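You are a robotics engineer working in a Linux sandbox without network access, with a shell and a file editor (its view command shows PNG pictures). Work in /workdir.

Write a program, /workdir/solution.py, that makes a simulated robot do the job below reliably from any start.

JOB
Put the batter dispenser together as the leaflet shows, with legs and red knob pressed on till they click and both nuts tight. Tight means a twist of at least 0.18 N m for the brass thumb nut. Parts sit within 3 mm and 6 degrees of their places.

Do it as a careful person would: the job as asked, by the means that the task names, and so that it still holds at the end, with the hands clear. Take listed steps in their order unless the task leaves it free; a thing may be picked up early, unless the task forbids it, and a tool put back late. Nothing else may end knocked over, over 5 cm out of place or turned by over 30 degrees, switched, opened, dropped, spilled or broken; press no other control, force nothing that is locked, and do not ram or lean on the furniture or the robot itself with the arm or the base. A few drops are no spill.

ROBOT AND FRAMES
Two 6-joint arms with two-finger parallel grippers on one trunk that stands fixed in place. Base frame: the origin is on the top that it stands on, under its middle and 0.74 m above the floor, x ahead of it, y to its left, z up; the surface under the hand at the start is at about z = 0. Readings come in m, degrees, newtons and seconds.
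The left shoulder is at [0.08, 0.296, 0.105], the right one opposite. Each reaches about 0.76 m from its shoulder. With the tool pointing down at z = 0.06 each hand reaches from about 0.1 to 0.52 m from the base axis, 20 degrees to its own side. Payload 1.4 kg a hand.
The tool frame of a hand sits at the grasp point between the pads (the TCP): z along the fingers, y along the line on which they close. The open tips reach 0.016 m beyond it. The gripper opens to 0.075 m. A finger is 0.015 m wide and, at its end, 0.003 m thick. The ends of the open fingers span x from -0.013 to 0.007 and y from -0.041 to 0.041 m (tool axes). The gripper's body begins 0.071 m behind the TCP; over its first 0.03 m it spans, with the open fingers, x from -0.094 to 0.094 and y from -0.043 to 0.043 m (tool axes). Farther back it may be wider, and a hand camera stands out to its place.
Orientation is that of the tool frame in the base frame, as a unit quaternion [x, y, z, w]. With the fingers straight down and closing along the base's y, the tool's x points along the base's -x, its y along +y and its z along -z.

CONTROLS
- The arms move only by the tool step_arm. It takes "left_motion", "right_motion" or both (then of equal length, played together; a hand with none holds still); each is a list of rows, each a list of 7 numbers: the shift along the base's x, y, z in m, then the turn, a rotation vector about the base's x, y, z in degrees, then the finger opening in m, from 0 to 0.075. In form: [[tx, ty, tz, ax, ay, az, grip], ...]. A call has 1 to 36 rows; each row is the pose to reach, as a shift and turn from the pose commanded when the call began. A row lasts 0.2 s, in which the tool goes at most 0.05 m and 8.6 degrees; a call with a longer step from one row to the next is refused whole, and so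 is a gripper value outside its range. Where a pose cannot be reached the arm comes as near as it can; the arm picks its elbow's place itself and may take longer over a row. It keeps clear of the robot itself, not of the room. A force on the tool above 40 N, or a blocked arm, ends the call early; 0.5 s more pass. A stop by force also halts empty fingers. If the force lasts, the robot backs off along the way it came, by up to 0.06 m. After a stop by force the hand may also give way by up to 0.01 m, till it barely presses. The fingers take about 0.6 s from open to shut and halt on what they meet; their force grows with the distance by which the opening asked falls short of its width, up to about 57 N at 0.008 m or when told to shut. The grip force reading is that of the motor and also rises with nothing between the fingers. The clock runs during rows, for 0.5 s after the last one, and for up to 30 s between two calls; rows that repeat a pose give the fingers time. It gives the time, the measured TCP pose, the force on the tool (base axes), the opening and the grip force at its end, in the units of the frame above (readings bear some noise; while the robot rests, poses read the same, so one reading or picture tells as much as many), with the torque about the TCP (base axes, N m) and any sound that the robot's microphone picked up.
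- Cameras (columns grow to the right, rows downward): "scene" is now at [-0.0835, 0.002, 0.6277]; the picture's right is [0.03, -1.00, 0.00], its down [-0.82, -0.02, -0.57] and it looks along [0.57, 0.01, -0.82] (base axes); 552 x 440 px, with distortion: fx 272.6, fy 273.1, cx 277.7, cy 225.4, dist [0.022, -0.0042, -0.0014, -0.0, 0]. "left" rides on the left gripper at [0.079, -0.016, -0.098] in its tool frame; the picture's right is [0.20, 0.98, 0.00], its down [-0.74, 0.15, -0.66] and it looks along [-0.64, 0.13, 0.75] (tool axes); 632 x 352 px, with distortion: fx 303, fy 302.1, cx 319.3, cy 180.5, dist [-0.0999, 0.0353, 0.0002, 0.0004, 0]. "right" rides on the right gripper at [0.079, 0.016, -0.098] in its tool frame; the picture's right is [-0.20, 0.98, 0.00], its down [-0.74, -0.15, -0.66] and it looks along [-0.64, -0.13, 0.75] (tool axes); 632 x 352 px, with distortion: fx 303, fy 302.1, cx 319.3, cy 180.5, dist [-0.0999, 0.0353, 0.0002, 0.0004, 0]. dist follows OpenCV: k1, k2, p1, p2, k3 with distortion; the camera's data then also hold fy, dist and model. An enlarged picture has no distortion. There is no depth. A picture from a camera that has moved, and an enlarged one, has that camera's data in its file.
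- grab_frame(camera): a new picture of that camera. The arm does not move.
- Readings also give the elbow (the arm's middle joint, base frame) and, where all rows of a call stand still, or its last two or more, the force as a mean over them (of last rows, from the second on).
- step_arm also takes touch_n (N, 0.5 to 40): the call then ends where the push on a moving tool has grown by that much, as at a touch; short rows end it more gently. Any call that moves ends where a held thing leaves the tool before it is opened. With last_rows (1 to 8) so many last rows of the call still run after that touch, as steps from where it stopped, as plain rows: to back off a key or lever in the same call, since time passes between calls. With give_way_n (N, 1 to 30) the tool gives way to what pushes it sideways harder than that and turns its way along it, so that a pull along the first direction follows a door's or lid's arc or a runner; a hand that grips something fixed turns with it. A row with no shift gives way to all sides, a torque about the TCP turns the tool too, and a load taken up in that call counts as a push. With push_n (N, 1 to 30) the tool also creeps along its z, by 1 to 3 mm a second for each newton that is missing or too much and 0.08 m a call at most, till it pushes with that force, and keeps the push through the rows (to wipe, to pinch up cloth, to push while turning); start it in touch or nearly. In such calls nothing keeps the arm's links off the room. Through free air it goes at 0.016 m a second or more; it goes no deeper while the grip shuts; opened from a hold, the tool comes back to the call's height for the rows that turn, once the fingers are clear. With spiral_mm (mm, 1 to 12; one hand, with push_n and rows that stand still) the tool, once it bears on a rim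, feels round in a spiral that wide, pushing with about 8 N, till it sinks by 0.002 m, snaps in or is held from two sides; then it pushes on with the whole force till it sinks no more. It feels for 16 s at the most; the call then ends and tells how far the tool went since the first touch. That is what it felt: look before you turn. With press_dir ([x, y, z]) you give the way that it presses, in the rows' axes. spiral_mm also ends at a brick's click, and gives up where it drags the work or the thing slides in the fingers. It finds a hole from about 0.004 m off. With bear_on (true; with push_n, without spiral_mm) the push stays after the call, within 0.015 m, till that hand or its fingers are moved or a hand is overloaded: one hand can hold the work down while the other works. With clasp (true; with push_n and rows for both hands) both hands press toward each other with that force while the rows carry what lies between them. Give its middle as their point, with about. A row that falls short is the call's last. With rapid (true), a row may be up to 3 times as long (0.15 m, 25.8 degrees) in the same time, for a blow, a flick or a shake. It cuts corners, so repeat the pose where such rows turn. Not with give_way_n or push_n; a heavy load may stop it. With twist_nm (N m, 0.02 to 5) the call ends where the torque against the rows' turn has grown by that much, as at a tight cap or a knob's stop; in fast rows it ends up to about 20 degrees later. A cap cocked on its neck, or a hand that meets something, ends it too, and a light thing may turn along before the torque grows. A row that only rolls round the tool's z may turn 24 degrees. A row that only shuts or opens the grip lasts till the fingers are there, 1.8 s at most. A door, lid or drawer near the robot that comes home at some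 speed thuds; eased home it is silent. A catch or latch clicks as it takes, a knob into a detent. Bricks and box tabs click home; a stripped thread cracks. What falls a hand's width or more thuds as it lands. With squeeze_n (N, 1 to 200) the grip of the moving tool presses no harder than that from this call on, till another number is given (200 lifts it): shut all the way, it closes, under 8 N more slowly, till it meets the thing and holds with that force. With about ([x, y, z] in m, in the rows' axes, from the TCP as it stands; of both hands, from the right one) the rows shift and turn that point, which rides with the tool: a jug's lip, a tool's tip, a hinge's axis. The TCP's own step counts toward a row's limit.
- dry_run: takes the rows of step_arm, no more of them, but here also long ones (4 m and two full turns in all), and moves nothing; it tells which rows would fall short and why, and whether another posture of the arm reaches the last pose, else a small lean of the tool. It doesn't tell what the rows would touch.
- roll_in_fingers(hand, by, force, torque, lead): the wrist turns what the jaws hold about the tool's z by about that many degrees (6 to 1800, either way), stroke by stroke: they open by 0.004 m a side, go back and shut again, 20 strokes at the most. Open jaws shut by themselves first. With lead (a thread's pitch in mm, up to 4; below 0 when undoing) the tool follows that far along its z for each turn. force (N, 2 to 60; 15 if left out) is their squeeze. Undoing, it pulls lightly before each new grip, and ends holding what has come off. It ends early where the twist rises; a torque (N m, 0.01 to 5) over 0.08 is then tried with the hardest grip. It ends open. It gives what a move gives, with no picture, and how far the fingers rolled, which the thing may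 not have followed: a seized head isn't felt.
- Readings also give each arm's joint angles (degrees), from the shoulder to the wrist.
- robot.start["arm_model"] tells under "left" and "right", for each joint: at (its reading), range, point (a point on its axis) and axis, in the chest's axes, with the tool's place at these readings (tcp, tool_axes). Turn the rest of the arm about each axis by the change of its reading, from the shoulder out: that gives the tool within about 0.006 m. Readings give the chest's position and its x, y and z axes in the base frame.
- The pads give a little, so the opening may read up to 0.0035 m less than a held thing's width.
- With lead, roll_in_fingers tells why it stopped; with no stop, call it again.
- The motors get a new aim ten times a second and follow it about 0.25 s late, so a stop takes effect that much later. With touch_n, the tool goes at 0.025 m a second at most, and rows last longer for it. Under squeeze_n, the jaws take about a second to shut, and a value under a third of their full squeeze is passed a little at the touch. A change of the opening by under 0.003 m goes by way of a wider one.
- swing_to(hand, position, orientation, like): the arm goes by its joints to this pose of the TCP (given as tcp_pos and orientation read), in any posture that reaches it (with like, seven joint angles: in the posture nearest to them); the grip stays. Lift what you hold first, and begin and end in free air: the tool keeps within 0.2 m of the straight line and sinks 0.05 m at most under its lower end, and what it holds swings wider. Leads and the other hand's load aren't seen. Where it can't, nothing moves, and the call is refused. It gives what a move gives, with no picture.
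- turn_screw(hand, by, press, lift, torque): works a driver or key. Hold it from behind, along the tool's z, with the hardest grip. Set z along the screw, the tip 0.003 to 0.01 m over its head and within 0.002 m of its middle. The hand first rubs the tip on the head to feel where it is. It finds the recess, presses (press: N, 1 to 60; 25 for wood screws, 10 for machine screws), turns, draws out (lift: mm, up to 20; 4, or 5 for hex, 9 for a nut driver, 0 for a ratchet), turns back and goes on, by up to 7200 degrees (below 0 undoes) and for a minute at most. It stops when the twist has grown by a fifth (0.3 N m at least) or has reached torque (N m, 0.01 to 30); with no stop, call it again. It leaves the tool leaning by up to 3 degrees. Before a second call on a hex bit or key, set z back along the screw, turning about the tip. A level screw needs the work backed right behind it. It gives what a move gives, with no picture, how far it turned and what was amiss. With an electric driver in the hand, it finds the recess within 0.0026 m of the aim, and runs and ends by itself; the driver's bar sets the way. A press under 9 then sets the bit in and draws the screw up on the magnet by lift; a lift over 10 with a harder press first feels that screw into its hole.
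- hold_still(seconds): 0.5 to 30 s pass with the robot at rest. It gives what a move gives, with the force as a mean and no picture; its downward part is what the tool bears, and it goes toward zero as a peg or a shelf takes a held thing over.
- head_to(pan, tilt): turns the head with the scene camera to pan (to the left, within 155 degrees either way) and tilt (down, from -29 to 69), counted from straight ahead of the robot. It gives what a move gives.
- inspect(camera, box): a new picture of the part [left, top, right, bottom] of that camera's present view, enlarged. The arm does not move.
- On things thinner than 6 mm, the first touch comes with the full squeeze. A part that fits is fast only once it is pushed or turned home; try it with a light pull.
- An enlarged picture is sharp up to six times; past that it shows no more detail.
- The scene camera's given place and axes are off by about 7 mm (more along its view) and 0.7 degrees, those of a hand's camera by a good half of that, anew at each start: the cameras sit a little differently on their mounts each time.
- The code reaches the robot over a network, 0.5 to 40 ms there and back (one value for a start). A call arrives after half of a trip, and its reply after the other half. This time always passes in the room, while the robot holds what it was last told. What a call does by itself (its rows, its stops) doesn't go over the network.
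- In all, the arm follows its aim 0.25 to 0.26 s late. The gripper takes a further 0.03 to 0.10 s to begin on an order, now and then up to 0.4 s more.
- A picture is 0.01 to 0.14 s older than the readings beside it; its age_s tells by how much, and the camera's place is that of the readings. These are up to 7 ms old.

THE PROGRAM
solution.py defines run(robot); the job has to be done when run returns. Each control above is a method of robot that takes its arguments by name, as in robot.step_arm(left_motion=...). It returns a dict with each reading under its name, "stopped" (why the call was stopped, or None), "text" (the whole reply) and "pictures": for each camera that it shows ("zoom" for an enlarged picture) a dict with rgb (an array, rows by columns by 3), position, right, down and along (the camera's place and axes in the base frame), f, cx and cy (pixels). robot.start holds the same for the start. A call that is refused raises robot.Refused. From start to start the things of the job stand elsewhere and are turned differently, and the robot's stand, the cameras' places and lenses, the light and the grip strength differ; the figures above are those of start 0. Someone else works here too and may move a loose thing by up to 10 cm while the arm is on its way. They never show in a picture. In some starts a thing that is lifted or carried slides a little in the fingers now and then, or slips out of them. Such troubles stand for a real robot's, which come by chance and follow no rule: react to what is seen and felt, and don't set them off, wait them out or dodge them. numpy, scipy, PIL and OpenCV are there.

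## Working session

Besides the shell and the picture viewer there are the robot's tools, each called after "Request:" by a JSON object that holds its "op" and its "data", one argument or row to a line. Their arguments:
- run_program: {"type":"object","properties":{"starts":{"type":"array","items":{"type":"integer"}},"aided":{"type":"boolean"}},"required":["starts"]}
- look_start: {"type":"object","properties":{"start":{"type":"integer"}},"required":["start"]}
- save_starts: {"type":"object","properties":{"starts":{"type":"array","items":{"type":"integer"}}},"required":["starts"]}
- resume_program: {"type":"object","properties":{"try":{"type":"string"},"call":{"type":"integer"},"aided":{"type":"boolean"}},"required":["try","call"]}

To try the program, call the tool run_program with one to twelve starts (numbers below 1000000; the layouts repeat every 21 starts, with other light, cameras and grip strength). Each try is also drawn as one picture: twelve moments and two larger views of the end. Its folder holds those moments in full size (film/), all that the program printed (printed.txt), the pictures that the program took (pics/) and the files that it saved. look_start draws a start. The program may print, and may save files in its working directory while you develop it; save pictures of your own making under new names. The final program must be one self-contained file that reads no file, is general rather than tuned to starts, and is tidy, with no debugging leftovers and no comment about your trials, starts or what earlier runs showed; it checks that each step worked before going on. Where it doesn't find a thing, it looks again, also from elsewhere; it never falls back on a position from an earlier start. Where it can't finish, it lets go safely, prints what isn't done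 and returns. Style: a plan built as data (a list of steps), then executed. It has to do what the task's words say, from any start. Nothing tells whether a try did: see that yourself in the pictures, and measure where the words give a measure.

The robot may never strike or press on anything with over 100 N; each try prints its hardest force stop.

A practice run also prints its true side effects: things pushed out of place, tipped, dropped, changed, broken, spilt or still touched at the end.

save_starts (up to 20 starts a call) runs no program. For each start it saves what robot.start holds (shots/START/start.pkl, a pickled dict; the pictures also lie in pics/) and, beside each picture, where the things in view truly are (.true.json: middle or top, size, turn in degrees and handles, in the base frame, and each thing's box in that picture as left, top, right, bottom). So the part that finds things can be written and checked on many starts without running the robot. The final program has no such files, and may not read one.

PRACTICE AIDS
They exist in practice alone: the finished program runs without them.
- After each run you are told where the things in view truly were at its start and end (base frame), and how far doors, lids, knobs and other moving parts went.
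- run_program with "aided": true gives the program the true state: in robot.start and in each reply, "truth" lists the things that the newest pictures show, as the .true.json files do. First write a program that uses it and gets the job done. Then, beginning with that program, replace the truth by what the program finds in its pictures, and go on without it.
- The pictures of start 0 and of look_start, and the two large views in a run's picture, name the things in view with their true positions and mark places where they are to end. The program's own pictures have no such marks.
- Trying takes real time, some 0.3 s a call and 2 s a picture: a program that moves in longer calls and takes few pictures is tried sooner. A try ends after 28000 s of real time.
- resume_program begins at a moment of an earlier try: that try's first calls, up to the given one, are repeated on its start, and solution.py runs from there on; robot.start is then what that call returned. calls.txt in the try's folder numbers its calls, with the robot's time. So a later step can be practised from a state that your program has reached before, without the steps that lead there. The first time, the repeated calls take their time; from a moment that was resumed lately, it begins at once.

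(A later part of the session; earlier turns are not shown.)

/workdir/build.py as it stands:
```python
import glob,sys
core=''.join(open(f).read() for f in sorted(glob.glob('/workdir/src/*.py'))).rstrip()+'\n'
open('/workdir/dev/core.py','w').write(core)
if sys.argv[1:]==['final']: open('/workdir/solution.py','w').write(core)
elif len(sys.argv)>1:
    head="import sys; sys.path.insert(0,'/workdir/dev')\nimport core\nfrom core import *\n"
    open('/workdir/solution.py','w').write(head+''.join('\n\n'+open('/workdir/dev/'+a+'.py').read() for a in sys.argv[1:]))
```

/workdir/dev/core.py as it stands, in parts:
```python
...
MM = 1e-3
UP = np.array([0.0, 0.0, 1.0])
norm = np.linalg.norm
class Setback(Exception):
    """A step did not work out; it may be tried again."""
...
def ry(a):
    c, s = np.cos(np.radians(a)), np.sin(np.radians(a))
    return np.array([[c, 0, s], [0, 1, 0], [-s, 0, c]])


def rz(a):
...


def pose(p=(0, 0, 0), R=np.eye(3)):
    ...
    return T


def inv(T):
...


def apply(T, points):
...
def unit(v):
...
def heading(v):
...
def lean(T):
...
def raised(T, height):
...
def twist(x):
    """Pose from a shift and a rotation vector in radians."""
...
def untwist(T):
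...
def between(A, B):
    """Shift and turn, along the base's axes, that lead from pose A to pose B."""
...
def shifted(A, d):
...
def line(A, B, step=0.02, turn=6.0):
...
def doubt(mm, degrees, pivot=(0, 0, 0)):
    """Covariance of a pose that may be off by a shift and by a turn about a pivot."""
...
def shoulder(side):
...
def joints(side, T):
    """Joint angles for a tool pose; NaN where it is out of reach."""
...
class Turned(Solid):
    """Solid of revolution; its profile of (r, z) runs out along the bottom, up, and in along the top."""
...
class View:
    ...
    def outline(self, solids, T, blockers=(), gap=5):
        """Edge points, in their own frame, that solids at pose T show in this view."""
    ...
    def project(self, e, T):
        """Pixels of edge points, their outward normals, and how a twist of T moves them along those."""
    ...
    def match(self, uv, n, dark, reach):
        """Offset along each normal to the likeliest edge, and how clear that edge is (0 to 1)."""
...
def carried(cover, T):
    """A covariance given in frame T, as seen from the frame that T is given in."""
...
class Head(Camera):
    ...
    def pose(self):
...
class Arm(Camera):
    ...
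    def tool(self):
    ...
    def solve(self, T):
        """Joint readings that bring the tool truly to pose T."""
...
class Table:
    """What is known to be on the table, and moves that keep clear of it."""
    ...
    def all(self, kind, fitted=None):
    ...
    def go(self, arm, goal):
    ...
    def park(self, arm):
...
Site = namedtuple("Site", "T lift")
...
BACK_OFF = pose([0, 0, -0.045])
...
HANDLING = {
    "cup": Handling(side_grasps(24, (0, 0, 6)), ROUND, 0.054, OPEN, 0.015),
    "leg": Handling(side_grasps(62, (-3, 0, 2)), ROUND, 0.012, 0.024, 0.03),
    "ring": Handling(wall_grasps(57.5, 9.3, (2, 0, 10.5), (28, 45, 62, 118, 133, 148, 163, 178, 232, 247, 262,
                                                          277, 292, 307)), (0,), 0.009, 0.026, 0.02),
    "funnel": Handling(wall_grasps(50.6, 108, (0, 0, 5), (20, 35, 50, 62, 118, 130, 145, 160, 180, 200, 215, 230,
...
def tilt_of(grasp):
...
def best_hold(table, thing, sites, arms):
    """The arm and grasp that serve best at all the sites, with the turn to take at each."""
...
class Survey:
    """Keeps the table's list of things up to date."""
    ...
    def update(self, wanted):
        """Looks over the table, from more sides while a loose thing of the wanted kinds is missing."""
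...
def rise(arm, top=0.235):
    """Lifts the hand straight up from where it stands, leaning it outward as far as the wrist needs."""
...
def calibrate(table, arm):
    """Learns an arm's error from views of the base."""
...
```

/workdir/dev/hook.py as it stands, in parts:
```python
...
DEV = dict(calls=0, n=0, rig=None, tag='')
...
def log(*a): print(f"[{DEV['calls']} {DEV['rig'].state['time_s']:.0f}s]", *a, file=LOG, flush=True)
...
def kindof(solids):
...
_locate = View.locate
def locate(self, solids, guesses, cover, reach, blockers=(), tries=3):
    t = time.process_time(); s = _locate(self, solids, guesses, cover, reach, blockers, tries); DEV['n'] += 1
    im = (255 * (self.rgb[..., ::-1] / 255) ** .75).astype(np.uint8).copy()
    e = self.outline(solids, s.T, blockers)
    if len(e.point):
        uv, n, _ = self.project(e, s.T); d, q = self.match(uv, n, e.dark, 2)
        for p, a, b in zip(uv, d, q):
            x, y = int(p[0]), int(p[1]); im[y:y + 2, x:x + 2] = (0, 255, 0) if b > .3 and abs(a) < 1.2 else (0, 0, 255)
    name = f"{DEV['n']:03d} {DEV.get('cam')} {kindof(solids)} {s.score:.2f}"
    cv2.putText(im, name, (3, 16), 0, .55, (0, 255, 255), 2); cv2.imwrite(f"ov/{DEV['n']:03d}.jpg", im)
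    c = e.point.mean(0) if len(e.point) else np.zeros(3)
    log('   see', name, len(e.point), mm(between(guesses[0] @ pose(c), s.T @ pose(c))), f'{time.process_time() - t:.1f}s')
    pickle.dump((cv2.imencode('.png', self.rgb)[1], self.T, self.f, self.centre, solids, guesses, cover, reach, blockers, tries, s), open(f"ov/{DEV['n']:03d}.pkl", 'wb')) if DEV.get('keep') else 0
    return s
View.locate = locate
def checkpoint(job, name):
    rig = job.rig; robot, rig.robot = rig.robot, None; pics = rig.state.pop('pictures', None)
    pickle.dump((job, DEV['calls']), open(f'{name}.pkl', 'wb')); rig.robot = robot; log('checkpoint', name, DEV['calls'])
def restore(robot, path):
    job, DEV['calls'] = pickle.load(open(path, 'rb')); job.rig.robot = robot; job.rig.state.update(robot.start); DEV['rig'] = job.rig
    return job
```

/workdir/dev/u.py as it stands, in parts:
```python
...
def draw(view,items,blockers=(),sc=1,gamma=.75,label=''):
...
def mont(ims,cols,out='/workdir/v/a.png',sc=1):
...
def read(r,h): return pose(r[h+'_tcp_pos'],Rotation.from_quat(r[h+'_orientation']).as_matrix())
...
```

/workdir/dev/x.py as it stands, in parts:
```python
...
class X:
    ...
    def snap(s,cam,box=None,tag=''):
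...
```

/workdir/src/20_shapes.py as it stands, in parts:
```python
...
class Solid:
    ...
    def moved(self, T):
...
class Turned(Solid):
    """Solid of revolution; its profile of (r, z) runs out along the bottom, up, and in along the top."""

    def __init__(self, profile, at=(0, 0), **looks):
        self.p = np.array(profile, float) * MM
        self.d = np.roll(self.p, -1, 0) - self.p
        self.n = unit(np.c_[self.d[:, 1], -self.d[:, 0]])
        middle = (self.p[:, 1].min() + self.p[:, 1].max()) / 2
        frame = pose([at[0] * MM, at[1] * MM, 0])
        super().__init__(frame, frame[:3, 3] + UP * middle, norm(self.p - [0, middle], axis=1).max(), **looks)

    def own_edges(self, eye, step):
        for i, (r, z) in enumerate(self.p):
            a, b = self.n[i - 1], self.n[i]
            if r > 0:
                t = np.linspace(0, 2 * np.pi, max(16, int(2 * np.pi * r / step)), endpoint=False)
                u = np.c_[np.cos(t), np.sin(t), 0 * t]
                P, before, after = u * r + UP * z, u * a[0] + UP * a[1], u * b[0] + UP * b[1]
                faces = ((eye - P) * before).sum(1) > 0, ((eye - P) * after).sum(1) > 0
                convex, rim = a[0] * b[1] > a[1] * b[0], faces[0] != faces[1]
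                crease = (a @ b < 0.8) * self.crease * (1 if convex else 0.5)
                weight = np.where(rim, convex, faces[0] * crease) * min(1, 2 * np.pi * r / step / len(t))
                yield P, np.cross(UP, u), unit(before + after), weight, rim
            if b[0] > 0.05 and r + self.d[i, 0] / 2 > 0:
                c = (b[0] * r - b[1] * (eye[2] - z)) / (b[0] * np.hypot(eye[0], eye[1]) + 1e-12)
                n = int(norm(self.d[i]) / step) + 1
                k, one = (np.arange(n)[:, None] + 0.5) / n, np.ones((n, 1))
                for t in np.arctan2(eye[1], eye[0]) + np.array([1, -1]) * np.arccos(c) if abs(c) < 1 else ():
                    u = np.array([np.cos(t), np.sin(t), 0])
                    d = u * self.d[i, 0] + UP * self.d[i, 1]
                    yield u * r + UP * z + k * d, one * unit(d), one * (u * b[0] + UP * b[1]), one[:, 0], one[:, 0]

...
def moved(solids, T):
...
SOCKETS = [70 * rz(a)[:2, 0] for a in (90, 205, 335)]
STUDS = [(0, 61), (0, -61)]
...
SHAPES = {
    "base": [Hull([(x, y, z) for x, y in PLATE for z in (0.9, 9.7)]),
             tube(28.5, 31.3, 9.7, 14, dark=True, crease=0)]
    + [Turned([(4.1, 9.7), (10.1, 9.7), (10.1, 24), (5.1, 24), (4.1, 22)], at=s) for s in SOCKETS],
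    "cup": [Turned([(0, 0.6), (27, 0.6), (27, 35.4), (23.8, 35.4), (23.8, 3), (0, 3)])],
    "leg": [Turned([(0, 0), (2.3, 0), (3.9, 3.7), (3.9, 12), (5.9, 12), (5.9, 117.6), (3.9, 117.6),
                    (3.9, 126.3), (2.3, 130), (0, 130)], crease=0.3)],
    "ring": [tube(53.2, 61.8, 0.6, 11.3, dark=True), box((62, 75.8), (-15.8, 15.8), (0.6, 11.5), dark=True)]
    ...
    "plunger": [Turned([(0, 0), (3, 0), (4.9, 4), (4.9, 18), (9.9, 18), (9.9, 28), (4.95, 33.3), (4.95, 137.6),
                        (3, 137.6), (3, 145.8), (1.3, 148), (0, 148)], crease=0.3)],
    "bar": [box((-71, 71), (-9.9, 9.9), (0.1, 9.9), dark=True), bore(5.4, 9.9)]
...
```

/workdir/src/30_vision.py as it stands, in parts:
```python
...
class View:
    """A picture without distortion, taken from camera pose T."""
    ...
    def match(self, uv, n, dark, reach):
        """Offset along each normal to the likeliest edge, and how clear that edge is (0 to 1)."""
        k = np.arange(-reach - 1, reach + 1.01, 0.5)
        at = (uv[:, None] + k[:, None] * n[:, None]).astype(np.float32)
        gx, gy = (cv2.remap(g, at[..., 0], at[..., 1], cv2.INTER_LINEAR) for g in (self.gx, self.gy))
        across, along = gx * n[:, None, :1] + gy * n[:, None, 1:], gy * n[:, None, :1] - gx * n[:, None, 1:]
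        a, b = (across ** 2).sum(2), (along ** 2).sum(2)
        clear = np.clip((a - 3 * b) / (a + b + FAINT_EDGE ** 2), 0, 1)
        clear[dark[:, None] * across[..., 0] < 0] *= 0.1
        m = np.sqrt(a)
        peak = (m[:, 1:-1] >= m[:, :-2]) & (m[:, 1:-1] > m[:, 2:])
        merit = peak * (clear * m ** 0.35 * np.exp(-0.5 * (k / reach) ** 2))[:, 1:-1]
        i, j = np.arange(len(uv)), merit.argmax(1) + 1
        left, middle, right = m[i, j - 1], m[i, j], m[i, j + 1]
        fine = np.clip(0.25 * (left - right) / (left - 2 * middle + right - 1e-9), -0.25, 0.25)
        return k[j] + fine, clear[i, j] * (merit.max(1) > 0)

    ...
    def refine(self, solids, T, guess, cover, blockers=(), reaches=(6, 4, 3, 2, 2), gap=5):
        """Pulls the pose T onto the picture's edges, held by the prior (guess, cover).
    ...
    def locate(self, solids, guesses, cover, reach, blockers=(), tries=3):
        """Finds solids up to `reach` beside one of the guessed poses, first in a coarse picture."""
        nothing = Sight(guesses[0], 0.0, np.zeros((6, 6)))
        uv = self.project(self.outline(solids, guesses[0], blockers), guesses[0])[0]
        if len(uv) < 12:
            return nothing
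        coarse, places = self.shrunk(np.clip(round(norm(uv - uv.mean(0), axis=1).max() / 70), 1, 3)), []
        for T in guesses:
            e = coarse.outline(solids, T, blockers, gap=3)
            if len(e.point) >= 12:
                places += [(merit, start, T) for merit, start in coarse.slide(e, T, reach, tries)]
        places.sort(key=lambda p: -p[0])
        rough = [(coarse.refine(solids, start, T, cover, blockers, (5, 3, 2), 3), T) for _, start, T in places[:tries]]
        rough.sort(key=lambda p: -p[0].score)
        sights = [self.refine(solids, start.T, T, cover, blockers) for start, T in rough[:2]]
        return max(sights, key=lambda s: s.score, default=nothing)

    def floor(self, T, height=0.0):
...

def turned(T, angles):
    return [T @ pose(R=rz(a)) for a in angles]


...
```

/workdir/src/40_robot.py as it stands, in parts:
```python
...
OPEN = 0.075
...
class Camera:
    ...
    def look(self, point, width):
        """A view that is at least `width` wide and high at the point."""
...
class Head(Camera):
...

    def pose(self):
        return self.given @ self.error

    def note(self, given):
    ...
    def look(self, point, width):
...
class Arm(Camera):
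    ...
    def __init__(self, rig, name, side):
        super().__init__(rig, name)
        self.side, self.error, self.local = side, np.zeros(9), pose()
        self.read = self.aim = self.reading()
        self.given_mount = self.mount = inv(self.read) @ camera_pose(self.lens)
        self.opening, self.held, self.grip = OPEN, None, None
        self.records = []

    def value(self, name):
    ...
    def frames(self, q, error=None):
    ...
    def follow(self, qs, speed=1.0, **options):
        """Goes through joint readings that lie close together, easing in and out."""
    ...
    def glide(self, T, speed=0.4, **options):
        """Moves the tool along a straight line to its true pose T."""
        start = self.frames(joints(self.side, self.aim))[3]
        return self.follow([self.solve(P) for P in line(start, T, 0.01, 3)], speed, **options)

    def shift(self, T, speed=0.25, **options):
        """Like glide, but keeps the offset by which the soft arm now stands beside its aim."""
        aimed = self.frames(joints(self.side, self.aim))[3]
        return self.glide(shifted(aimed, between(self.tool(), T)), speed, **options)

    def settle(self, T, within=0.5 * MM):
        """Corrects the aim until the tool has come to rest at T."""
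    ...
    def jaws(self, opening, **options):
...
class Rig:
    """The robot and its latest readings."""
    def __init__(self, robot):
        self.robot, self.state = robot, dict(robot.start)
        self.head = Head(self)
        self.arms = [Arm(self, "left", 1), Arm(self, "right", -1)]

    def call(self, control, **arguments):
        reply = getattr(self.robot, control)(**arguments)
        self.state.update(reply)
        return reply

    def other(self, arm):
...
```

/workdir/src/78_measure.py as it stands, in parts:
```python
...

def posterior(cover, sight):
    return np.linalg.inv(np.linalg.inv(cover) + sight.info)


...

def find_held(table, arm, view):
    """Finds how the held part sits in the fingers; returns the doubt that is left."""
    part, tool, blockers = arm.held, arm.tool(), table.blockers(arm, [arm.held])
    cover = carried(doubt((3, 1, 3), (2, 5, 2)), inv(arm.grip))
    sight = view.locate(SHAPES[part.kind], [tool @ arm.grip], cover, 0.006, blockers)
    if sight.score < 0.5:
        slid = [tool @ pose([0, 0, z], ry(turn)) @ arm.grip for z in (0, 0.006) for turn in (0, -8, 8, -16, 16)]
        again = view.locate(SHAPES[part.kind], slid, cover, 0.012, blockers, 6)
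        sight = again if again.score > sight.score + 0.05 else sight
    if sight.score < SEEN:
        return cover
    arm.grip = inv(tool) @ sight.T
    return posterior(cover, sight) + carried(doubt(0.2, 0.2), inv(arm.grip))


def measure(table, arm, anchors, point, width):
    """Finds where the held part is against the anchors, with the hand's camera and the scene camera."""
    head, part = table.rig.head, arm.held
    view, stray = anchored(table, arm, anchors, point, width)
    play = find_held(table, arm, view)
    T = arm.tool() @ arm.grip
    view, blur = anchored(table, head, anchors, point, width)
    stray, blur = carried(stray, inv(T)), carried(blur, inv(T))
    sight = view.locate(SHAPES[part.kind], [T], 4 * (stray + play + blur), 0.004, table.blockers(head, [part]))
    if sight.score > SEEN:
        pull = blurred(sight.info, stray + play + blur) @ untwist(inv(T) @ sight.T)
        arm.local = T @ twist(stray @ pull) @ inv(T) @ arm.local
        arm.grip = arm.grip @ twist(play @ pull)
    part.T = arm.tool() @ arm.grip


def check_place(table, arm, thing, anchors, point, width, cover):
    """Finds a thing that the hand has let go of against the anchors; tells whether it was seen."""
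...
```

```bash
cd /workdir && python3 tools/ov.py 016_start16 3 0.8 49 50 52 54 67 70 71 46 47
```

```text
(no output)
```

View /workdir/v/a.png

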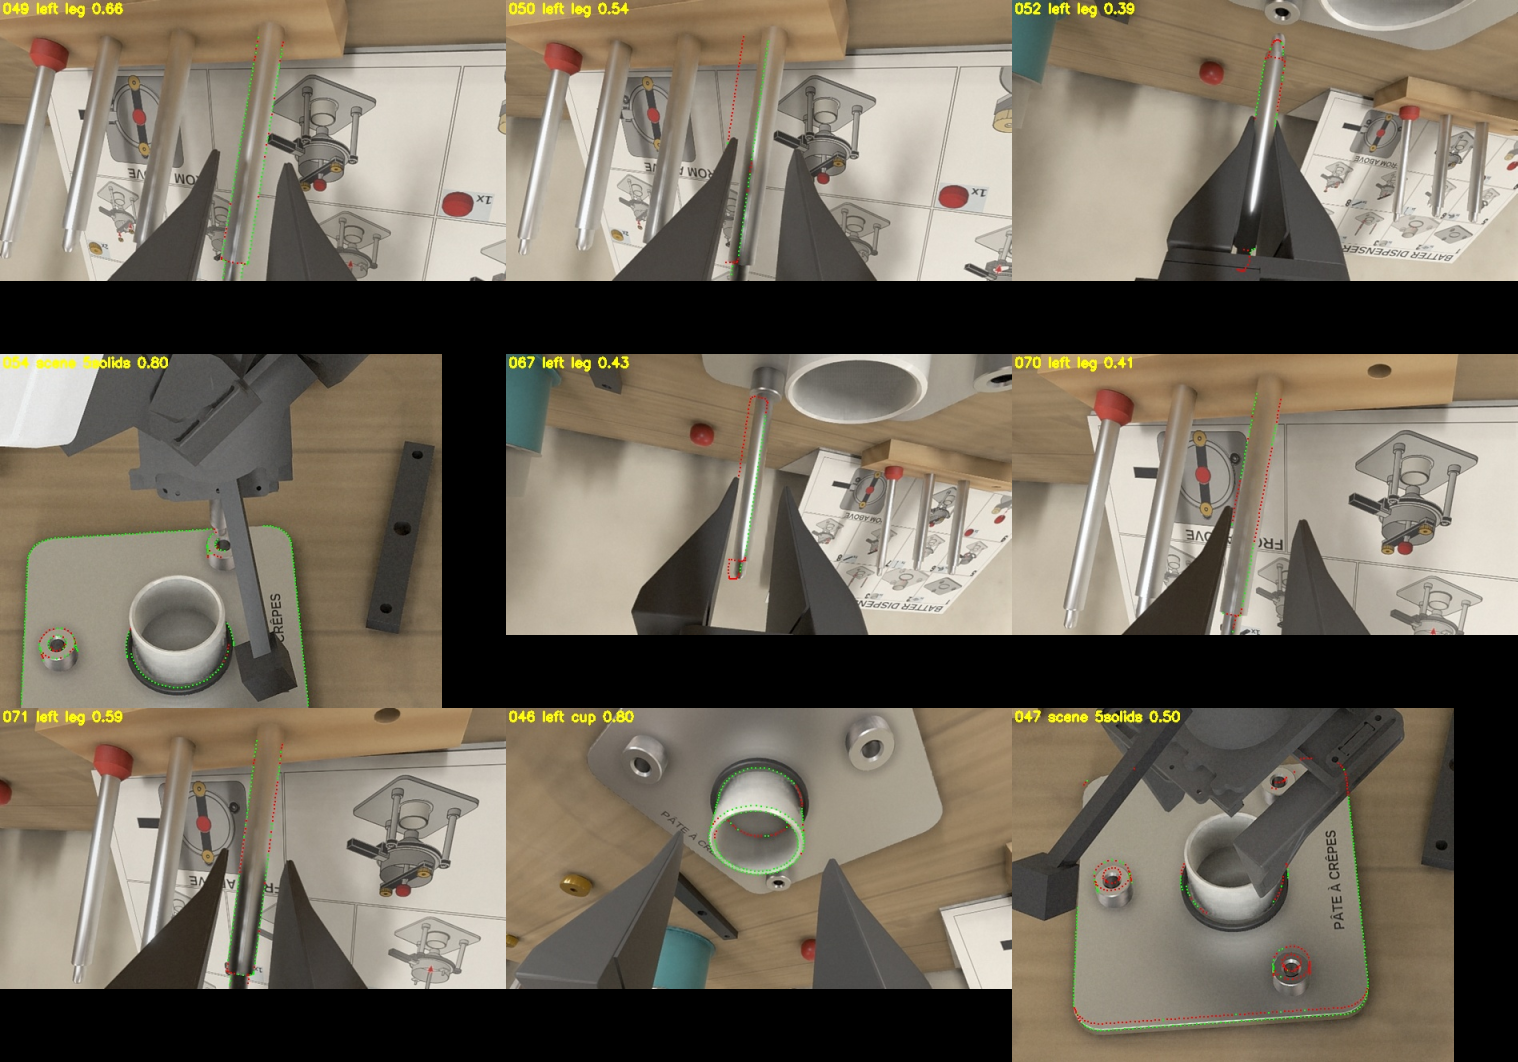

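```bash
cd /workdir && python3 - <<'E'
p='src/30_vision.py'; s=open(p).read()
s=s.replace('''        k = np.arange(-reach - 1, reach + 1.01, 0.5)
''','''        k = np.arange(-reach - 3, reach + 3.01, 0.5)
''')
s=s.replace('''        peak = (m[:, 1:-1] >= m[:, :-2]) & (m[:, 1:-1] > m[:, 2:])
        merit = peak * (clear * m ** 0.35 * np.exp(-0.5 * (k / reach) ** 2))[:, 1:-1]
        i, j = np.arange(len(uv)), merit.argmax(1) + 1
''','''        beside = np.minimum(np.roll(m, 5, 1), np.roll(m, -5, 1))
        clear *= np.clip(1.8 * (1 - beside / (m + 1e-9)), 0, 1)
        peak = (m >= np.roll(m, 1, 1)) & (m > np.roll(m, -1, 1)) & (abs(k) <= reach + 0.5)
        merit = peak * clear * m ** 0.35 * np.exp(-0.5 * (k / reach) ** 2)
        i, j = np.arange(len(uv)), merit.argmax(1)
''')
s=s.replace('''        """Offset along each normal to the likeliest edge, and how clear that edge is (0 to 1)."""''','''        """Offset along each normal to the likeliest edge, and how clear and sharp that edge is (0 to 1)."""''')
s=s.replace('''        sights = [self.refine(solids, start.T, T, cover, blockers) for start, T in rough[:2]]
        return max(sights, key=lambda s: s.score, default=nothing)
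''','''        sights = [(self.refine(solids, start.T, T, cover, blockers), T) for start, T in rough[:2]]
        if len(guesses) == 1:
            sights.append((self.refine(solids, guesses[0], guesses[0], cover, blockers), guesses[0]))
        return max(sights, key=lambda p: p[0].score - 0.01 * surprise(p[0].T, p[1], cover), default=[nothing])[0]
''')
s=s.replace('''def turned(T, angles):''','''def surprise(T, guess, cover):
    """Squared distance of a pose from a guess, in standard deviations."""
    off = untwist(inv(guess) @ T)
    return off @ np.linalg.solve(cover, off)


def turned(T, angles):''')
open(p,'w').write(s)
E
python3 build.py; cat > dev/replay.py <<'E'
from u import *
# replay.py RUNGLOB [n...] : refit saved locate calls, report changes
def load(f):
    png,T,fo,c,solids,guesses,cover,reach,blockers,tries,s=pickle.load(open(f,'rb'))
    return View(dict(rgb=cv2.imdecode(png,1),f=fo,cx=c[0],cy=c[1]),T),solids,guesses,cover,reach,blockers,tries,s
if __name__=='__main__':
  for d in sorted(glob.glob('/workdir/runs/'+sys.argv[1]+'*')):
    out=[]
    for f in sorted(glob.glob(d+'/ov/*.pkl')):
        n=int(f[-7:-4])
        if sys.argv[2:] and str(n) not in sys.argv[2:]: continue
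        v,solids,g,cover,reach,b,tries,s=load(f); r=v.locate(solids,g,cover,reach,b,tries)
        c=pose(np.mean([x.centre for x in solids],0)); dd=between(s.T@c,r.T@c)
        out.append(f"{n}:{s.score:.2f}>{r.score:.2f}"+(f"({norm(dd[:3])*1e3:.1f})" if norm(dd[:3])>.0007 else ''))
    print(d[-12:],' '.join(out))
E
cd dev && python3 replay.py 016 && python3 replay.py 015_start5 && python3 replay.py 014_start3
```

```text
/016_start16 1:0.79>0.79 2:0.68>0.64 3:0.89>0.89 4:0.61>0.61 5:0.56>0.55 6:0.62>0.61 7:0.13>0.12 8:0.88>0.87 9:0.88>0.88 10:0.53>0.52 11:0.54>0.50 12:0.52>0.50 13:0.49>0.49 14:0.55>0.55 15:0.80>0.80 16:0.73>0.66(2.0) 17:0.77>0.75 18:0.80>0.80 19:0.80>0.80 20:0.74>0.74 21:0.72>0.69 22:0.63>0.63 23:0.55>0.55 24:0.78>0.78 25:0.65>0.64 26:0.66>0.64 27:0.75>0.75 28:0.65>0.65 29:0.81>0.81 30:0.70>0.70 31:0.85>0.85 32:0.77>0.77 33:0.74>0.74 34:0.70>0.69 35:0.75>0.75 36:0.70>0.69 37:0.74>0.74 38:0.67>0.64 39:0.75>0.75 40:0.65>0.61 41:0.75>0.75 42:0.67>0.62 43:0.74>0.74 44:0.64>0.61 45:0.68>0.68 46:0.80>0.77 47:0.50>0.70(2.6) 48:0.60>0.59 49:0.66>0.64 50:0.54>0.59(8.4) 51:0.85>0.85 52:0.39>0.40 53:0.33>0.47(2.0) 54:0.80>0.80 55:0.00>0.00 56:0.72>0.72 57:0.40>0.39 58:0.41>0.36(6.6) 59:0.80>0.79 60:0.35>0.35 61:0.73>0.73 62:0.44>0.41 63:0.42>0.38 64:0.81>0.80 65:0.46>0.46 66:0.70>0.70 67:0.43>0.55(4.0) 68:0.74>0.73 69:0.00>0.00 70:0.41>0.35(0.7) 71:0.59>0.57
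s/015_start5 1:0.70>0.70 2:0.64>0.61 3:0.89>0.89 4:0.58>0.58 5:0.56>0.55 6:0.63>0.62 7:0.86>0.86 8:0.89>0.89 9:0.58>0.55 10:0.51>0.50 11:0.68>0.63 12:0.59>0.59 13:0.54>0.54 14:0.69>0.68 15:0.61>0.60 16:0.68>0.67 17:0.65>0.64 18:0.74>0.74 19:0.65>0.64 20:0.67>0.65 21:0.62>0.62 22:0.53>0.53 23:0.72>0.71 24:0.68>0.65 25:0.71>0.69 26:0.72>0.72 27:0.65>0.65 28:0.74>0.74 29:0.70>0.70
s/014_start3 1:0.74>0.71(1.8) 2:0.69>0.68(1.2) 3:0.89>0.89 4:0.63>0.59(2.7) 5:0.57>0.54(1.3) 6:0.60>0.59 7:0.85>0.85 8:0.81>0.81 9:0.50>0.48 10:0.57>0.56 11:0.58>0.57 12:0.54>0.53 13:0.68>0.66 14:0.62>0.61(1.1) 15:0.60>0.59(3.2) 16:0.48>0.69(10.0) 17:0.52>0.64(3.6) 18:0.71>0.69(1.5) 19:0.70>0.68 20:0.61>0.57 21:0.51>0.51 22:0.77>0.76 23:0.57>0.61(7.7) 24:0.64>0.61 25:0.77>0.76 26:0.69>0.67 27:0.69>0.69 28:0.64>0.70(2.7)
```

```bash
cd /workdir/dev && cat > t2.py <<'E'
from replay import *
ims=[]
for n,box in ((57,(250,0,430,352)),(70,(220,0,400,352)),(49,(240,0,420,352)),(67,(230,0,410,352))):
    v,solids,g,cover,reach,b,tries,s=load(f'/workdir/runs/016_start16/ov/{n:03d}.pkl'); r=v.locate(solids,g,cover,reach,b,tries)
    im=draw(v,[(solids,r.T)],b,sc=2.4); ims.append(im[int(box[1]*2.4):int(box[3]*2.4),int(box[0]*2.4):int(box[2]*2.4)])
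mont(ims,4)
E
python3 t2.py
```

```text
(no output)
```

View /workdir/v/a.png

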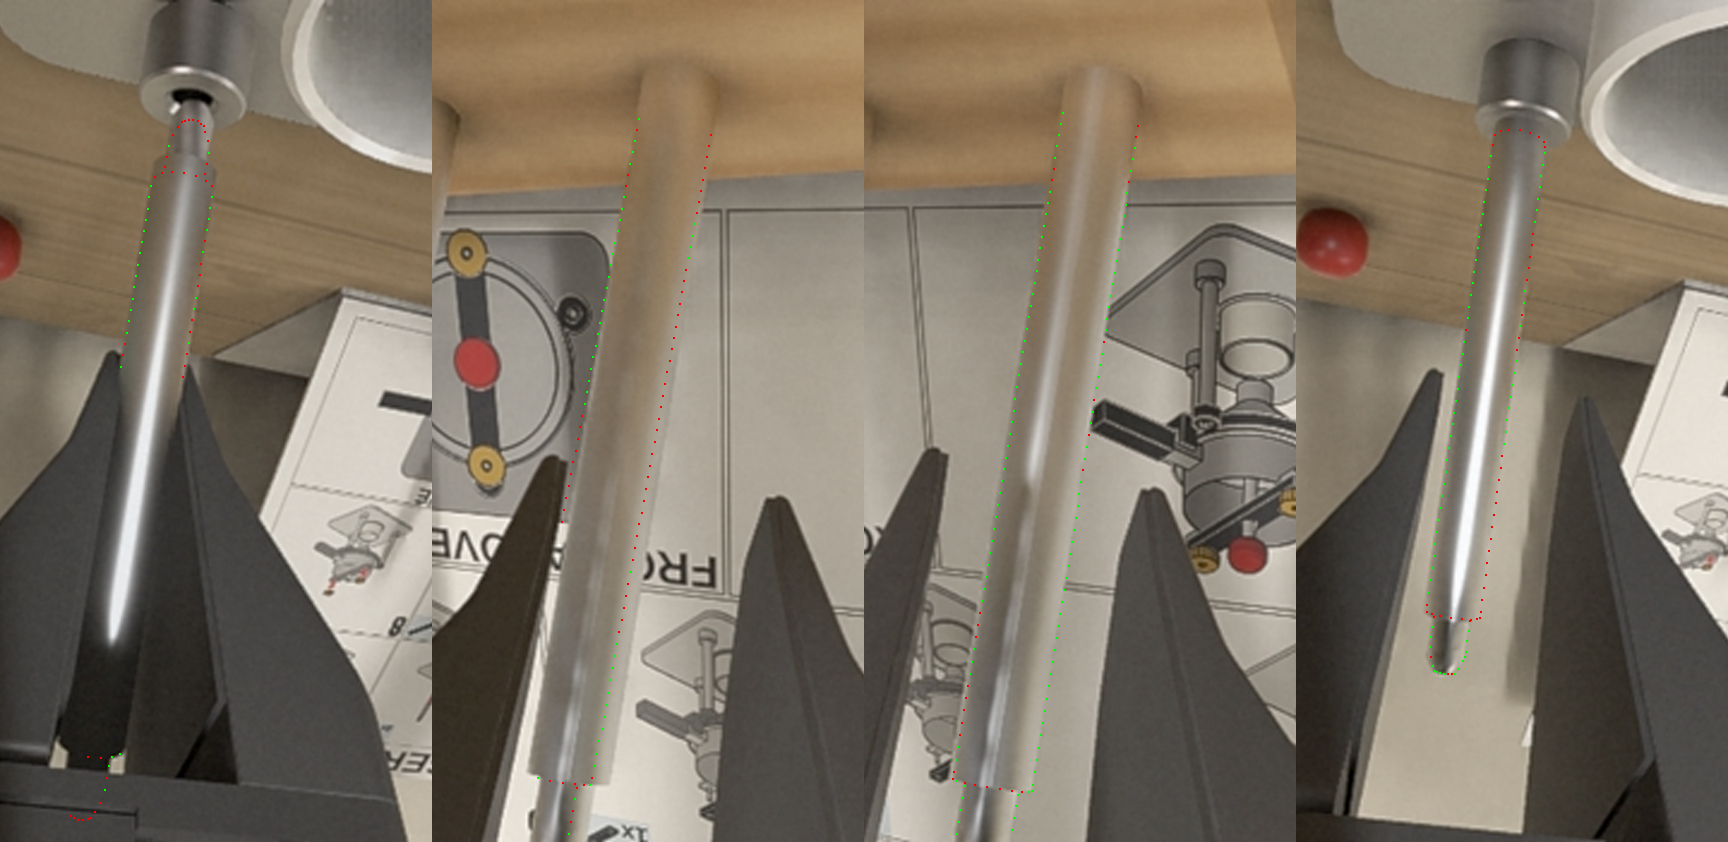

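```bash
cd /workdir/dev && cat > t2.py <<'E'
from replay import *
import itertools
job,_=pickle.load(open('/workdir/runs/016_start16/cup.pkl','rb')); arm=job.rig.arms[0]
ims=[]
v,solids,g,*_=load('/workdir/runs/016_start16/ov/052.pkl'); grip=inv(v.T@inv(arm.mount))@g[0]
_oe=Turned.own_edges
def mk(k):
    def oe(self,eye,step):
        for P,al,out,w,d in _oe(self,eye,step):
            yield P,al,out,w*(k if abs(al[0][2])<.99 else 1),d
    return oe
for k in (1,3):
  Turned.own_edges=mk(k)
  for n in (52,57,62):
    v,solids,g,cover,reach,b,tries,s=load(f'/workdir/runs/016_start16/ov/{n:03d}.pkl'); tool=v.T@inv(arm.mount); T0=tool@grip
    cover=carried(doubt((2,.6,2),(1,3,1)),inv(grip)); t=time.time()
    S=[v.refine(solids,tool@pose([x*MM,0,z*MM],ry(a))@grip,T0,cover,b) for x,z,a in itertools.product((-3,0,3),(-3,0,3),(-4,0,4))]
    S.sort(key=lambda s:-(s.score-.01*surprise(s.T,T0,cover)))
    print(k,n,f'{time.time()-t:.1f}s')
    for s in S[:1]+S[3:4]+S[8:9]: print('  ',f'{s.score:.2f} {surprise(s.T,T0,cover):.1f}',between(T0,s.T)*[1e3,1e3,1e3,1,1,1])
    if k==3: im=draw(v,[(solids,S[0].T)],b,sc=2.4); ims.append(im[:,int(250*2.4):int(430*2.4)])
mont(ims,4)
E
python3 t2.py
```

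```text
1 52 0.9s
   0.38 0.2 [-0.77  0.47  0.15  0.3   0.44  0.03]
   0.38 0.2 [-0.77  0.47  0.16  0.31  0.43  0.03]
   0.38 0.2 [-0.78  0.47  0.15  0.3   0.44  0.03]
1 57 1.0s
   0.40 0.3 [-1.17  0.46  0.19  0.3   0.59  0.03]
   0.40 0.3 [-1.22  0.46  0.19  0.3   0.62  0.03]
   0.40 0.3 [-1.18  0.46  0.2   0.3   0.59  0.03]
1 62 1.0s
   0.40 0.1 [-0.33  0.39  0.24  0.25  0.12  0.03]
   0.39 0.1 [-0.3   0.39  0.21  0.24  0.09  0.03]
   0.39 0.1 [-0.29  0.38  0.21  0.23  0.08  0.03]
3 52 1.0s
   0.43 2.6 [-4.78 -0.03 -1.79  0.05  2.46 -0.01]
   0.42 2.6 [-4.77 -0.03 -1.79  0.05  2.46 -0.01]
   0.27 0.2 [-0.75  0.48  0.12  0.3   0.48  0.03]
3 57 1.2s
   0.44 2.5 [-4.57 -0.16 -1.86 -0.18  2.27  0.02]
   0.42 2.4 [-4.5  -0.15 -1.82 -0.16  2.28  0.02]
   0.27 0.3 [-1.04  0.48  0.27  0.31  0.53  0.03]
3 62 1.2s
   0.33 1.3 [-3.07  0.06 -1.59  0.02  1.85  0.01]
   0.30 0.6 [-1.58  0.28 -1.02  0.09  1.62  0.02]
   0.29 1.3 [ 0.95  0.46  1.9   0.24 -1.55  0.06]
```

```bash
cd /workdir && python3 - <<'E'
p='src/20_shapes.py'; s=open(p).read()
s=s.replace('''    """Solid of revolution; its profile of (r, z) runs out along the bottom, up, and in along the top."""

    def __init__(self, profile, at=(0, 0), **looks):
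        self.p = np.array(profile, float) * MM
''','''    """Solid of revolution; its profile of (r, z) runs out along the bottom, up, and in along the top.
    All edges but its upright sides count `ends` times."""

    def __init__(self, profile, at=(0, 0), ends=1, **looks):
        self.p, self.ends = np.array(profile, float) * MM, ends
''')
s=s.replace("yield P, np.cross(UP, u), unit(before + after), weight, rim","yield P, np.cross(UP, u), unit(before + after), weight * self.ends, rim")
s=s.replace('''                    yield u * r + UP * z + k * d, one * unit(d), one * (u * b[0] + UP * b[1]), one[:, 0], one[:, 0]''',
'''                    weight = one[:, 0] * (self.ends if self.d[i, 0] else 1)
                    yield u * r + UP * z + k * d, one * unit(d), one * (u * b[0] + UP * b[1]), weight, one[:, 0]''')
s=s.replace("(0, 130)], crease=0.3)]","(0, 130)], crease=0.2, ends=3)]").replace("(0, 148)], crease=0.3)]","(0, 148)], crease=0.2, ends=3)]")
open(p,'w').write(s)
p='src/40_robot.py'; s=open(p).read()
s=s.replace('''        self.robot, self.state = robot, dict(robot.start)
''','''        self.robot, self.state, self.heard = robot, dict(robot.start), ""
''').replace('''        self.state.update(reply)
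''','''        self.state.update(reply)
        self.heard += str(reply.get("heard", ""))
''')
s=s.replace('''        self.opening, self.held, self.grip = OPEN, None, None
''','''        self.opening, self.held, self.grip, self.taken = OPEN, None, None, None
''')
s=s.replace('''    def pose(self):
        return self.tool() @ self.mount
''','''    def aimed(self):
        return self.frames(joints(self.side, self.aim))[3]

    def pose(self):
        return self.tool() @ self.mount
''')
s=s.replace('''        start = self.frames(joints(self.side, self.aim))[3]
        return self.follow([self.solve(P) for P in line(start, T, 0.01, 3)], speed, **options)''','''        return self.follow([self.solve(P) for P in line(self.aimed(), T, 0.01, 3)], speed, **options)''')
s=s.replace('''        aimed = self.frames(joints(self.side, self.aim))[3]
        return self.glide(shifted(aimed, between(self.tool(), T)), speed, **options)''','''        return self.glide(shifted(self.aimed(), between(self.tool(), T)), speed, **options)''')
open(p,'w').write(s)

p='src/78_measure.py'; s=open(p).read()
old=s[s.index('def find_held'):s.index('def measure(')]
new='''def find_held(table, arm, view):
    """Finds how the held part sits in the fingers; returns the doubt that is left."""
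    solids, tool, blockers = SHAPES[arm.held.kind], arm.tool(), table.blockers(arm, [arm.held])
    cover = carried(doubt((2, 0.7, 2), (1.5, 3, 1.5)), inv(arm.taken))
    slid = [pose([x, 0, z], ry(turn)) for x, z, turn in
            ((0, 0, 0), (0.003, 0, 0), (-0.003, 0, 0), (0, 0.004, 0), (0, 0, 4), (0, 0, -4))]
    sights = [view.refine(solids, tool @ T @ arm.grip, tool @ arm.taken, cover, blockers) for T in slid]
    sights.append(view.locate(solids, [tool @ arm.taken], cover, 0.008, blockers))
    sight = max(sights, key=lambda s: s.score - 0.01 * surprise(s.T, tool @ arm.taken, cover))
    if sight.score < FAINT:
        return cover
    arm.grip = inv(tool) @ sight.T
    return posterior(cover, sight) + carried(doubt(0.2, 0.2), inv(arm.grip))


'''
s=s.replace(old,new).replace('def posterior','FAINT = 0.3\n\n\ndef posterior'); open(p,'w').write(s)
E
cat > src/80_skills.py <<'E'
# ---------------------------------------------------------------- taking and leaving parts

ROUND_PARTS = ("cup", "leg", "plunger", "nut", "knob")
VIEW_WIDTH = {"cup": 0.09, "leg": 0.2, "ring": 0.16, "funnel": 0.2, "plunger": 0.2, "bar": 0.13, "nut": 0.05,
              "knob": 0.05}


def company(table, thing):
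    """A loose thing with those that stand fast together with it."""
    if thing.kind in ("leg", "plunger"):
        group = table.all("block") + table.all("leg", False) + table.all("plunger", False)
        return [t for t in group if t.kind == "block" or lean(t.T) < 20 and abs(apply(inv(group[0].T), t.T[:3, 3])[1]) < 0.01]
    return [thing] + (table.all("rest") if thing.kind == "funnel" else [])


def spot_loose(table, arm, thing, point, mm):
    """Finds a loose thing with the hand's camera, some `mm` from where it is thought to be."""
    view, group = arm.look(point, VIEW_WIDTH[thing.kind]), company(table, thing)
    solids = [s.moved(inv(thing.T)) for t in group for s in t.solids()]
    turn = 0.1 if len(group) == 1 and thing.kind in ROUND_PARTS else mm / 2
    cover = doubt((mm, mm, min(mm, 2)), (0.5, 0.5, turn))
    sight = view.locate(solids, [thing.T], cover, 3 * mm * MM, table.blockers(arm, group), 5)
    if sight.score > FAINT:
        move = sight.T @ inv(thing.T)
        for t in group:
            t.T = move @ t.T
    return sight.score > FAINT


def holds(arm, kind):
    width = arm.value("gripper_width")
    return abs(width - HANDLING[kind].width) < 0.004 and width > 0.0012


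def pick(table, thing, hold):
    arm, handling = hold.arm, HANDLING[thing.kind]
    grasp = pose(R=rz(hold.turns[0])) @ hold.grasp
    arm.opening = handling.opening
    table.go(arm, arm.solve(thing.T @ grasp @ BACK_OFF))
    for mm, backs in ((6, (0.9, 0.55)), (2, (0.2, 0.08, 0)), (1.5, ())):
        seen = spot_loose(table, arm, thing, (thing.T @ grasp)[:3, 3], mm)
        if backs and not seen:
            raise Setback(f"the {thing.kind} is not where it was")
        for back in backs:
            arm.shift(thing.T @ grasp @ pose(back * BACK_OFF[:3, 3]))
    arm.settle(thing.T @ grasp, 1.2 * MM)
    arm.jaws(0.0)
    if not holds(arm, thing.kind):
        arm.jaws(handling.opening)
        arm.shift(arm.tool() @ BACK_OFF)
        raise Setback(f"missed the {thing.kind}")
    off = untwist(inv(arm.tool()) @ thing.T @ grasp)
    arm.held, arm.taken = thing, twist(off * [1, 0, 1, 0, 1, 0]) @ inv(grasp)
    arm.grip = arm.taken
    arm.shift(raised(arm.tool(), handling.lift + 0.006))


def release(table, arm):
    thing = arm.held
    thing.T = arm.tool() @ arm.grip
    arm.jaws(HANDLING[thing.kind].opening)
    arm.held = None
    arm.shift(arm.tool() @ BACK_OFF)


def height(arm, goal):
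    return (arm.tool() @ arm.grip)[2, 3] - goal[2, 3]


def line_up(table, arm, step, goal, anchors):
    """Brings the held part down until it is about to enter its place, measuring on the way."""
    point = goal[:3, 3] + UP * step.entry
    for gaps_ in ((0.02, 0.012), (0.008, 0.005), (0.002,)):
        measure(table, arm, anchors, point + UP * step.view[1], step.view[0])
        for gap in gaps_:
            if height(arm, goal) > step.entry + gap or gap < 0.01:
                arm.shift(raised(goal, step.entry + gap) @ inv(arm.grip))
    for _ in range(3):
        off = between(arm.tool() @ arm.grip, goal)
        if norm(off[:2]) > 0.7 * MM:
            arm.shift(raised(goal, height(arm, goal)) @ inv(arm.grip))


def press(arm, step, goal):
    """Lowers the held part into its place, and presses harder while it has not come home."""
    start, way = arm.aimed(), height(arm, goal)
    arm.rig.heard = ""
    for beyond in (0.004, 0.01, 0.018, 0.028, 0.04):
        arm.glide(raised(start, -way - beyond), 0.1)
        left = height(arm, goal)
        if "snap" in arm.rig.heard or not step.clicks and left < 1.5 * MM:
            return True
        if beyond > 0.005 and (left > 0.005 or not step.clicks):
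            return left < 3 * MM
    return False


def relax(arm):
    """Takes the push off the tool."""
    arm.glide(raised(arm.tool(), -MM))


E
cat > src/90_plan.py <<'E'
# ---------------------------------------------------------------- the plan

Step = namedtuple("Step", "kind on places yaw entry drop anchors view clicks")
PLAN = [
    Step("cup", "base", [(0, 0, 10)], 0, 0.005, 0.025, ("base",), (0.17, 0), False),
    *[Step("leg", "base", [(*s, 12) for s in SOCKETS], 0, 0.012, 0.035, ("base", "cup"), (0.15, 0.01), True)] * 3,
    Step("ring", "base", [(0, 0, 129.4)], 0, 0.012, 0.035, ("base", "cup", "leg"), (0.24, -0.03), False),
    Step("funnel", "ring", [(0, 0, -63.4)], 0, 0.015, 0.085, ("ring",), (0.22, 0.07), False),
    Step("plunger", "funnel", [(0, 0, 3)], 0, 0.02, 0.125, ("funnel",), (0.2, 0.09), False),
    Step("bar", "funnel", [(0, 0, 115)], 90, 0.023, 0.05, ("funnel",), (0.17, -0.01), False),
    *[Step("nut", "funnel", [(*s, 125) for s in STUDS], 0, 0.012, 0.035, ("funnel", "bar"), (0.1, -0.01), False)] * 2,
    Step("knob", "plunger", [(0, 0, 137.6)], 0, 0.01, 0.03, ("funnel", "bar", "nut"), (0.14, -0.01), True),
]


class Job:
    def __init__(self, robot):
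        self.rig = Rig(robot)
        self.table = Table(self.rig)
        self.survey = Survey(self.table)

    def prepare(self):
        for arm in self.rig.arms:
            rise(arm)
        self.survey.update(["base", "cup"])
        for arm in self.rig.arms:
            calibrate(self.table, arm)
            self.table.park(arm)

    def goal(self, step):
        table = self.table
        under = table.all(step.on, True)[0].T
        goals = [pose(apply(under, np.array(p) * MM), rz(heading(under[:3, 0]) + step.yaw)) for p in step.places]
        goals = [g for g in goals if all(norm(g[:3, 3] - t.T[:3, 3]) > 0.03 for t in table.all(step.kind, True))]
        start = table.all(step.kind, False)[0].T[:3, 3]
        return max(goals, key=lambda g: norm(g[:3, 3] - shoulder(np.sign(start[1]))))

    def fetch(self, step):
        table, goal = self.table, self.goal(step)
        options = [(best_hold(table, t, [Site(t.T, HANDLING[t.kind].lift), Site(goal, step.drop)], self.rig.arms), t)
                   for t in table.all(step.kind, False)]
        hold, thing = max(options, key=lambda o: o[0].merit)
        if not hold.arm:
            raise Setback(f"no way to carry the {step.kind}")
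        table.park(self.rig.other(hold.arm))
        pick(table, thing, hold)
        goal = goal @ pose(R=rz(hold.turns[1] - hold.turns[0]))
        table.go(hold.arm, hold.arm.solve(raised(goal, step.drop) @ inv(hold.arm.grip)))
        return hold.arm, goal

    def fit(self, step):
        table = self.table
        arm, goal = self.fetch(step)
        thing, anchors = arm.held, [t for kind in step.anchors for t in table.all(kind, True)]
        line_up(table, arm, step, goal, anchors)
        if not press(arm, step, goal):
            raise Setback(f"the {step.kind} doesn't go home")
        relax(arm)
        release(table, arm)
        thing.fitted, thing.T = True, goal
        if not step.clicks:
            check_place(table, arm, thing, anchors, goal[:3, 3] + UP * (step.entry + step.view[1]), step.view[0],
                        doubt(1.5, 2))
E
python3 - <<'E'
p='/workdir/dev/hook.py'; s=open(p).read()
s=s[:s.index('def checkpoint')]+'''def checkpoint(job, name):
    rig = job.rig; robot, rig.robot = rig.robot, None; pics = rig.state.pop('pictures', None)
    pickle.dump((job, DEV['calls'], DEV['n']), open(f'{name}.pkl', 'wb')); rig.robot = robot; log('checkpoint', name, DEV['calls'])
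def restore(robot, path):
    job, DEV['calls'], DEV['n'] = pickle.load(open(path, 'rb')); job.rig.robot = robot; job.rig.state.update(robot.start); DEV['rig'] = job.rig
    return job
def f1(v, n=1): return '(' + ' '.join(f'{x:.{n}f}' for x in v) + ')'
def st(arm):
    g = DEV.get('goal'); d = f1(mm(between(g, arm.tool() @ arm.grip))) if g is not None and arm.held else ''
    return f"{d} F{f1(arm.value('wrist_force'))} M{f1(arm.value('ft_torque'), 2)} a-r{f1(mm(between(arm.read, arm.aim))[:3])} w{arm.value('gripper_width') * 1e3:.1f}"
def wrapfn(name, before=None, after=None, owner=core):
    f = getattr(owner, name)
    def g(*a, **k):
        b = before(*a, **k) if before else None
        r = f(*a, **k)
        if after: after(r, b, *a, **k)
        return r
    setattr(owner, name, g)
    if owner is core: globals()[name] = g
def setgoal(g): DEV['goal'] = g
wrapfn('send', after=lambda r, b, arm, poses, *a, **k: log('  mv', len(poses), st(arm)) if DEV.get('goal') is not None else 0, owner=Arm)
wrapfn('line_up', before=lambda t, arm, step, goal, an: setgoal(goal))
wrapfn('release', before=lambda t, arm: setgoal(None))
wrapfn('measure', after=lambda r, b, t, arm, *a: log('measured', st(arm).split('F')[0], 'slid', f1(mm(between(arm.taken, arm.grip))), 'local', f1(mm(between(inv(arm.local) @ arm.tool(), arm.tool())))))
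wrapfn('pick', before=lambda t, th, h: log('HOLD', th.kind, f'{h.merit:.2f}', h.arm.name, f'{tilt_of(h.grasp):.0f}', h.turns),
       after=lambda r, b, t, th, h: log('picked', st(h.arm), 'off', f1(mm(between(inv(pose(R=rz(h.turns[0])) @ h.grasp), h.arm.grip)))))
wrapfn('check_place', before=lambda t, arm, th, *a: th.T, after=lambda r, b, t, arm, th, *a: log('placed', r, f1(mm(between(b, th.T)))))
wrapfn('find_held', after=lambda r, b, t, arm, view: snap(view, SHAPES[arm.held.kind], arm.tool() @ arm.grip, t.blockers(arm, [arm.held]), 'held'))
'''
old=s[s.index('def locate('):s.index('View.locate = locate')]
new='''def snap(view, solids, T, blockers, label):
    DEV['n'] += 1
    im = (255 * (view.rgb[..., ::-1] / 255) ** .75).astype(np.uint8).copy()
    e = view.outline(solids, T, blockers)
    if len(e.point):
        uv, n, _ = view.project(e, T); d, q = view.match(uv, n, e.dark, 2)
        for p, a, b in zip(uv, d, q):
            x, y = int(p[0]), int(p[1]); im[y:y + 2, x:x + 2] = (0, 255, 0) if b > .3 and abs(a) < 1.2 else (0, 0, 255)
    name = f"{DEV['n']:03d} {DEV.get('cam')} {kindof(solids)} {label}"
    cv2.putText(im, name, (3, 16), 0, .55, (0, 255, 255), 2); cv2.imwrite(f"ov/{DEV['n']:03d}.jpg", im)
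    return name, e
def locate(self, solids, guesses, cover, reach, blockers=(), tries=3):
    s = _locate(self, solids, guesses, cover, reach, blockers, tries)
    name, e = snap(self, solids, s.T, blockers, f'{s.score:.2f}')
    c = e.point.mean(0) if len(e.point) else np.zeros(3)
    log('   see', name, len(e.point), f1(mm(between(guesses[0] @ pose(c), s.T @ pose(c)))))
    pickle.dump((cv2.imencode('.png', self.rgb)[1], self.T, self.f, self.centre, solids, guesses, cover, reach, blockers, tries, s), open(f"ov/{DEV['n']:03d}.pkl", 'wb')) if DEV.get('keep') else 0
    return s
'''
s=s.replace(old,new); open(p,'w').write(s)
E
cat > dev/e2.py <<'E'
def run(robot):
    DEV['keep'] = 1
    job = Job(robot); DEV['rig'] = job.rig; job.prepare(); checkpoint(job, 'ready')
    for i, step in enumerate(PLAN[:7]):
        try: job.fit(step)
        except Setback as e:
            log('SETBACK', e); print(i, e); checkpoint(job, 'fail'); return
        checkpoint(job, f's{i}')
    for a in job.rig.arms: job.table.park(a)
    job.rig.head.look(job.table.all('funnel')[0].T[:3, 3] + .1 * UP, .2)
E
python3 build.py hook e2; cd dev; cat > t3.py <<'E'
from u import *
job,*_=pickle.load(open('/workdir/runs/016_start16/cup.pkl','rb'))
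E
df -h /workdir | tail -1
```

```text
/dev/vda        252G  2.2G   79G   3% /
```

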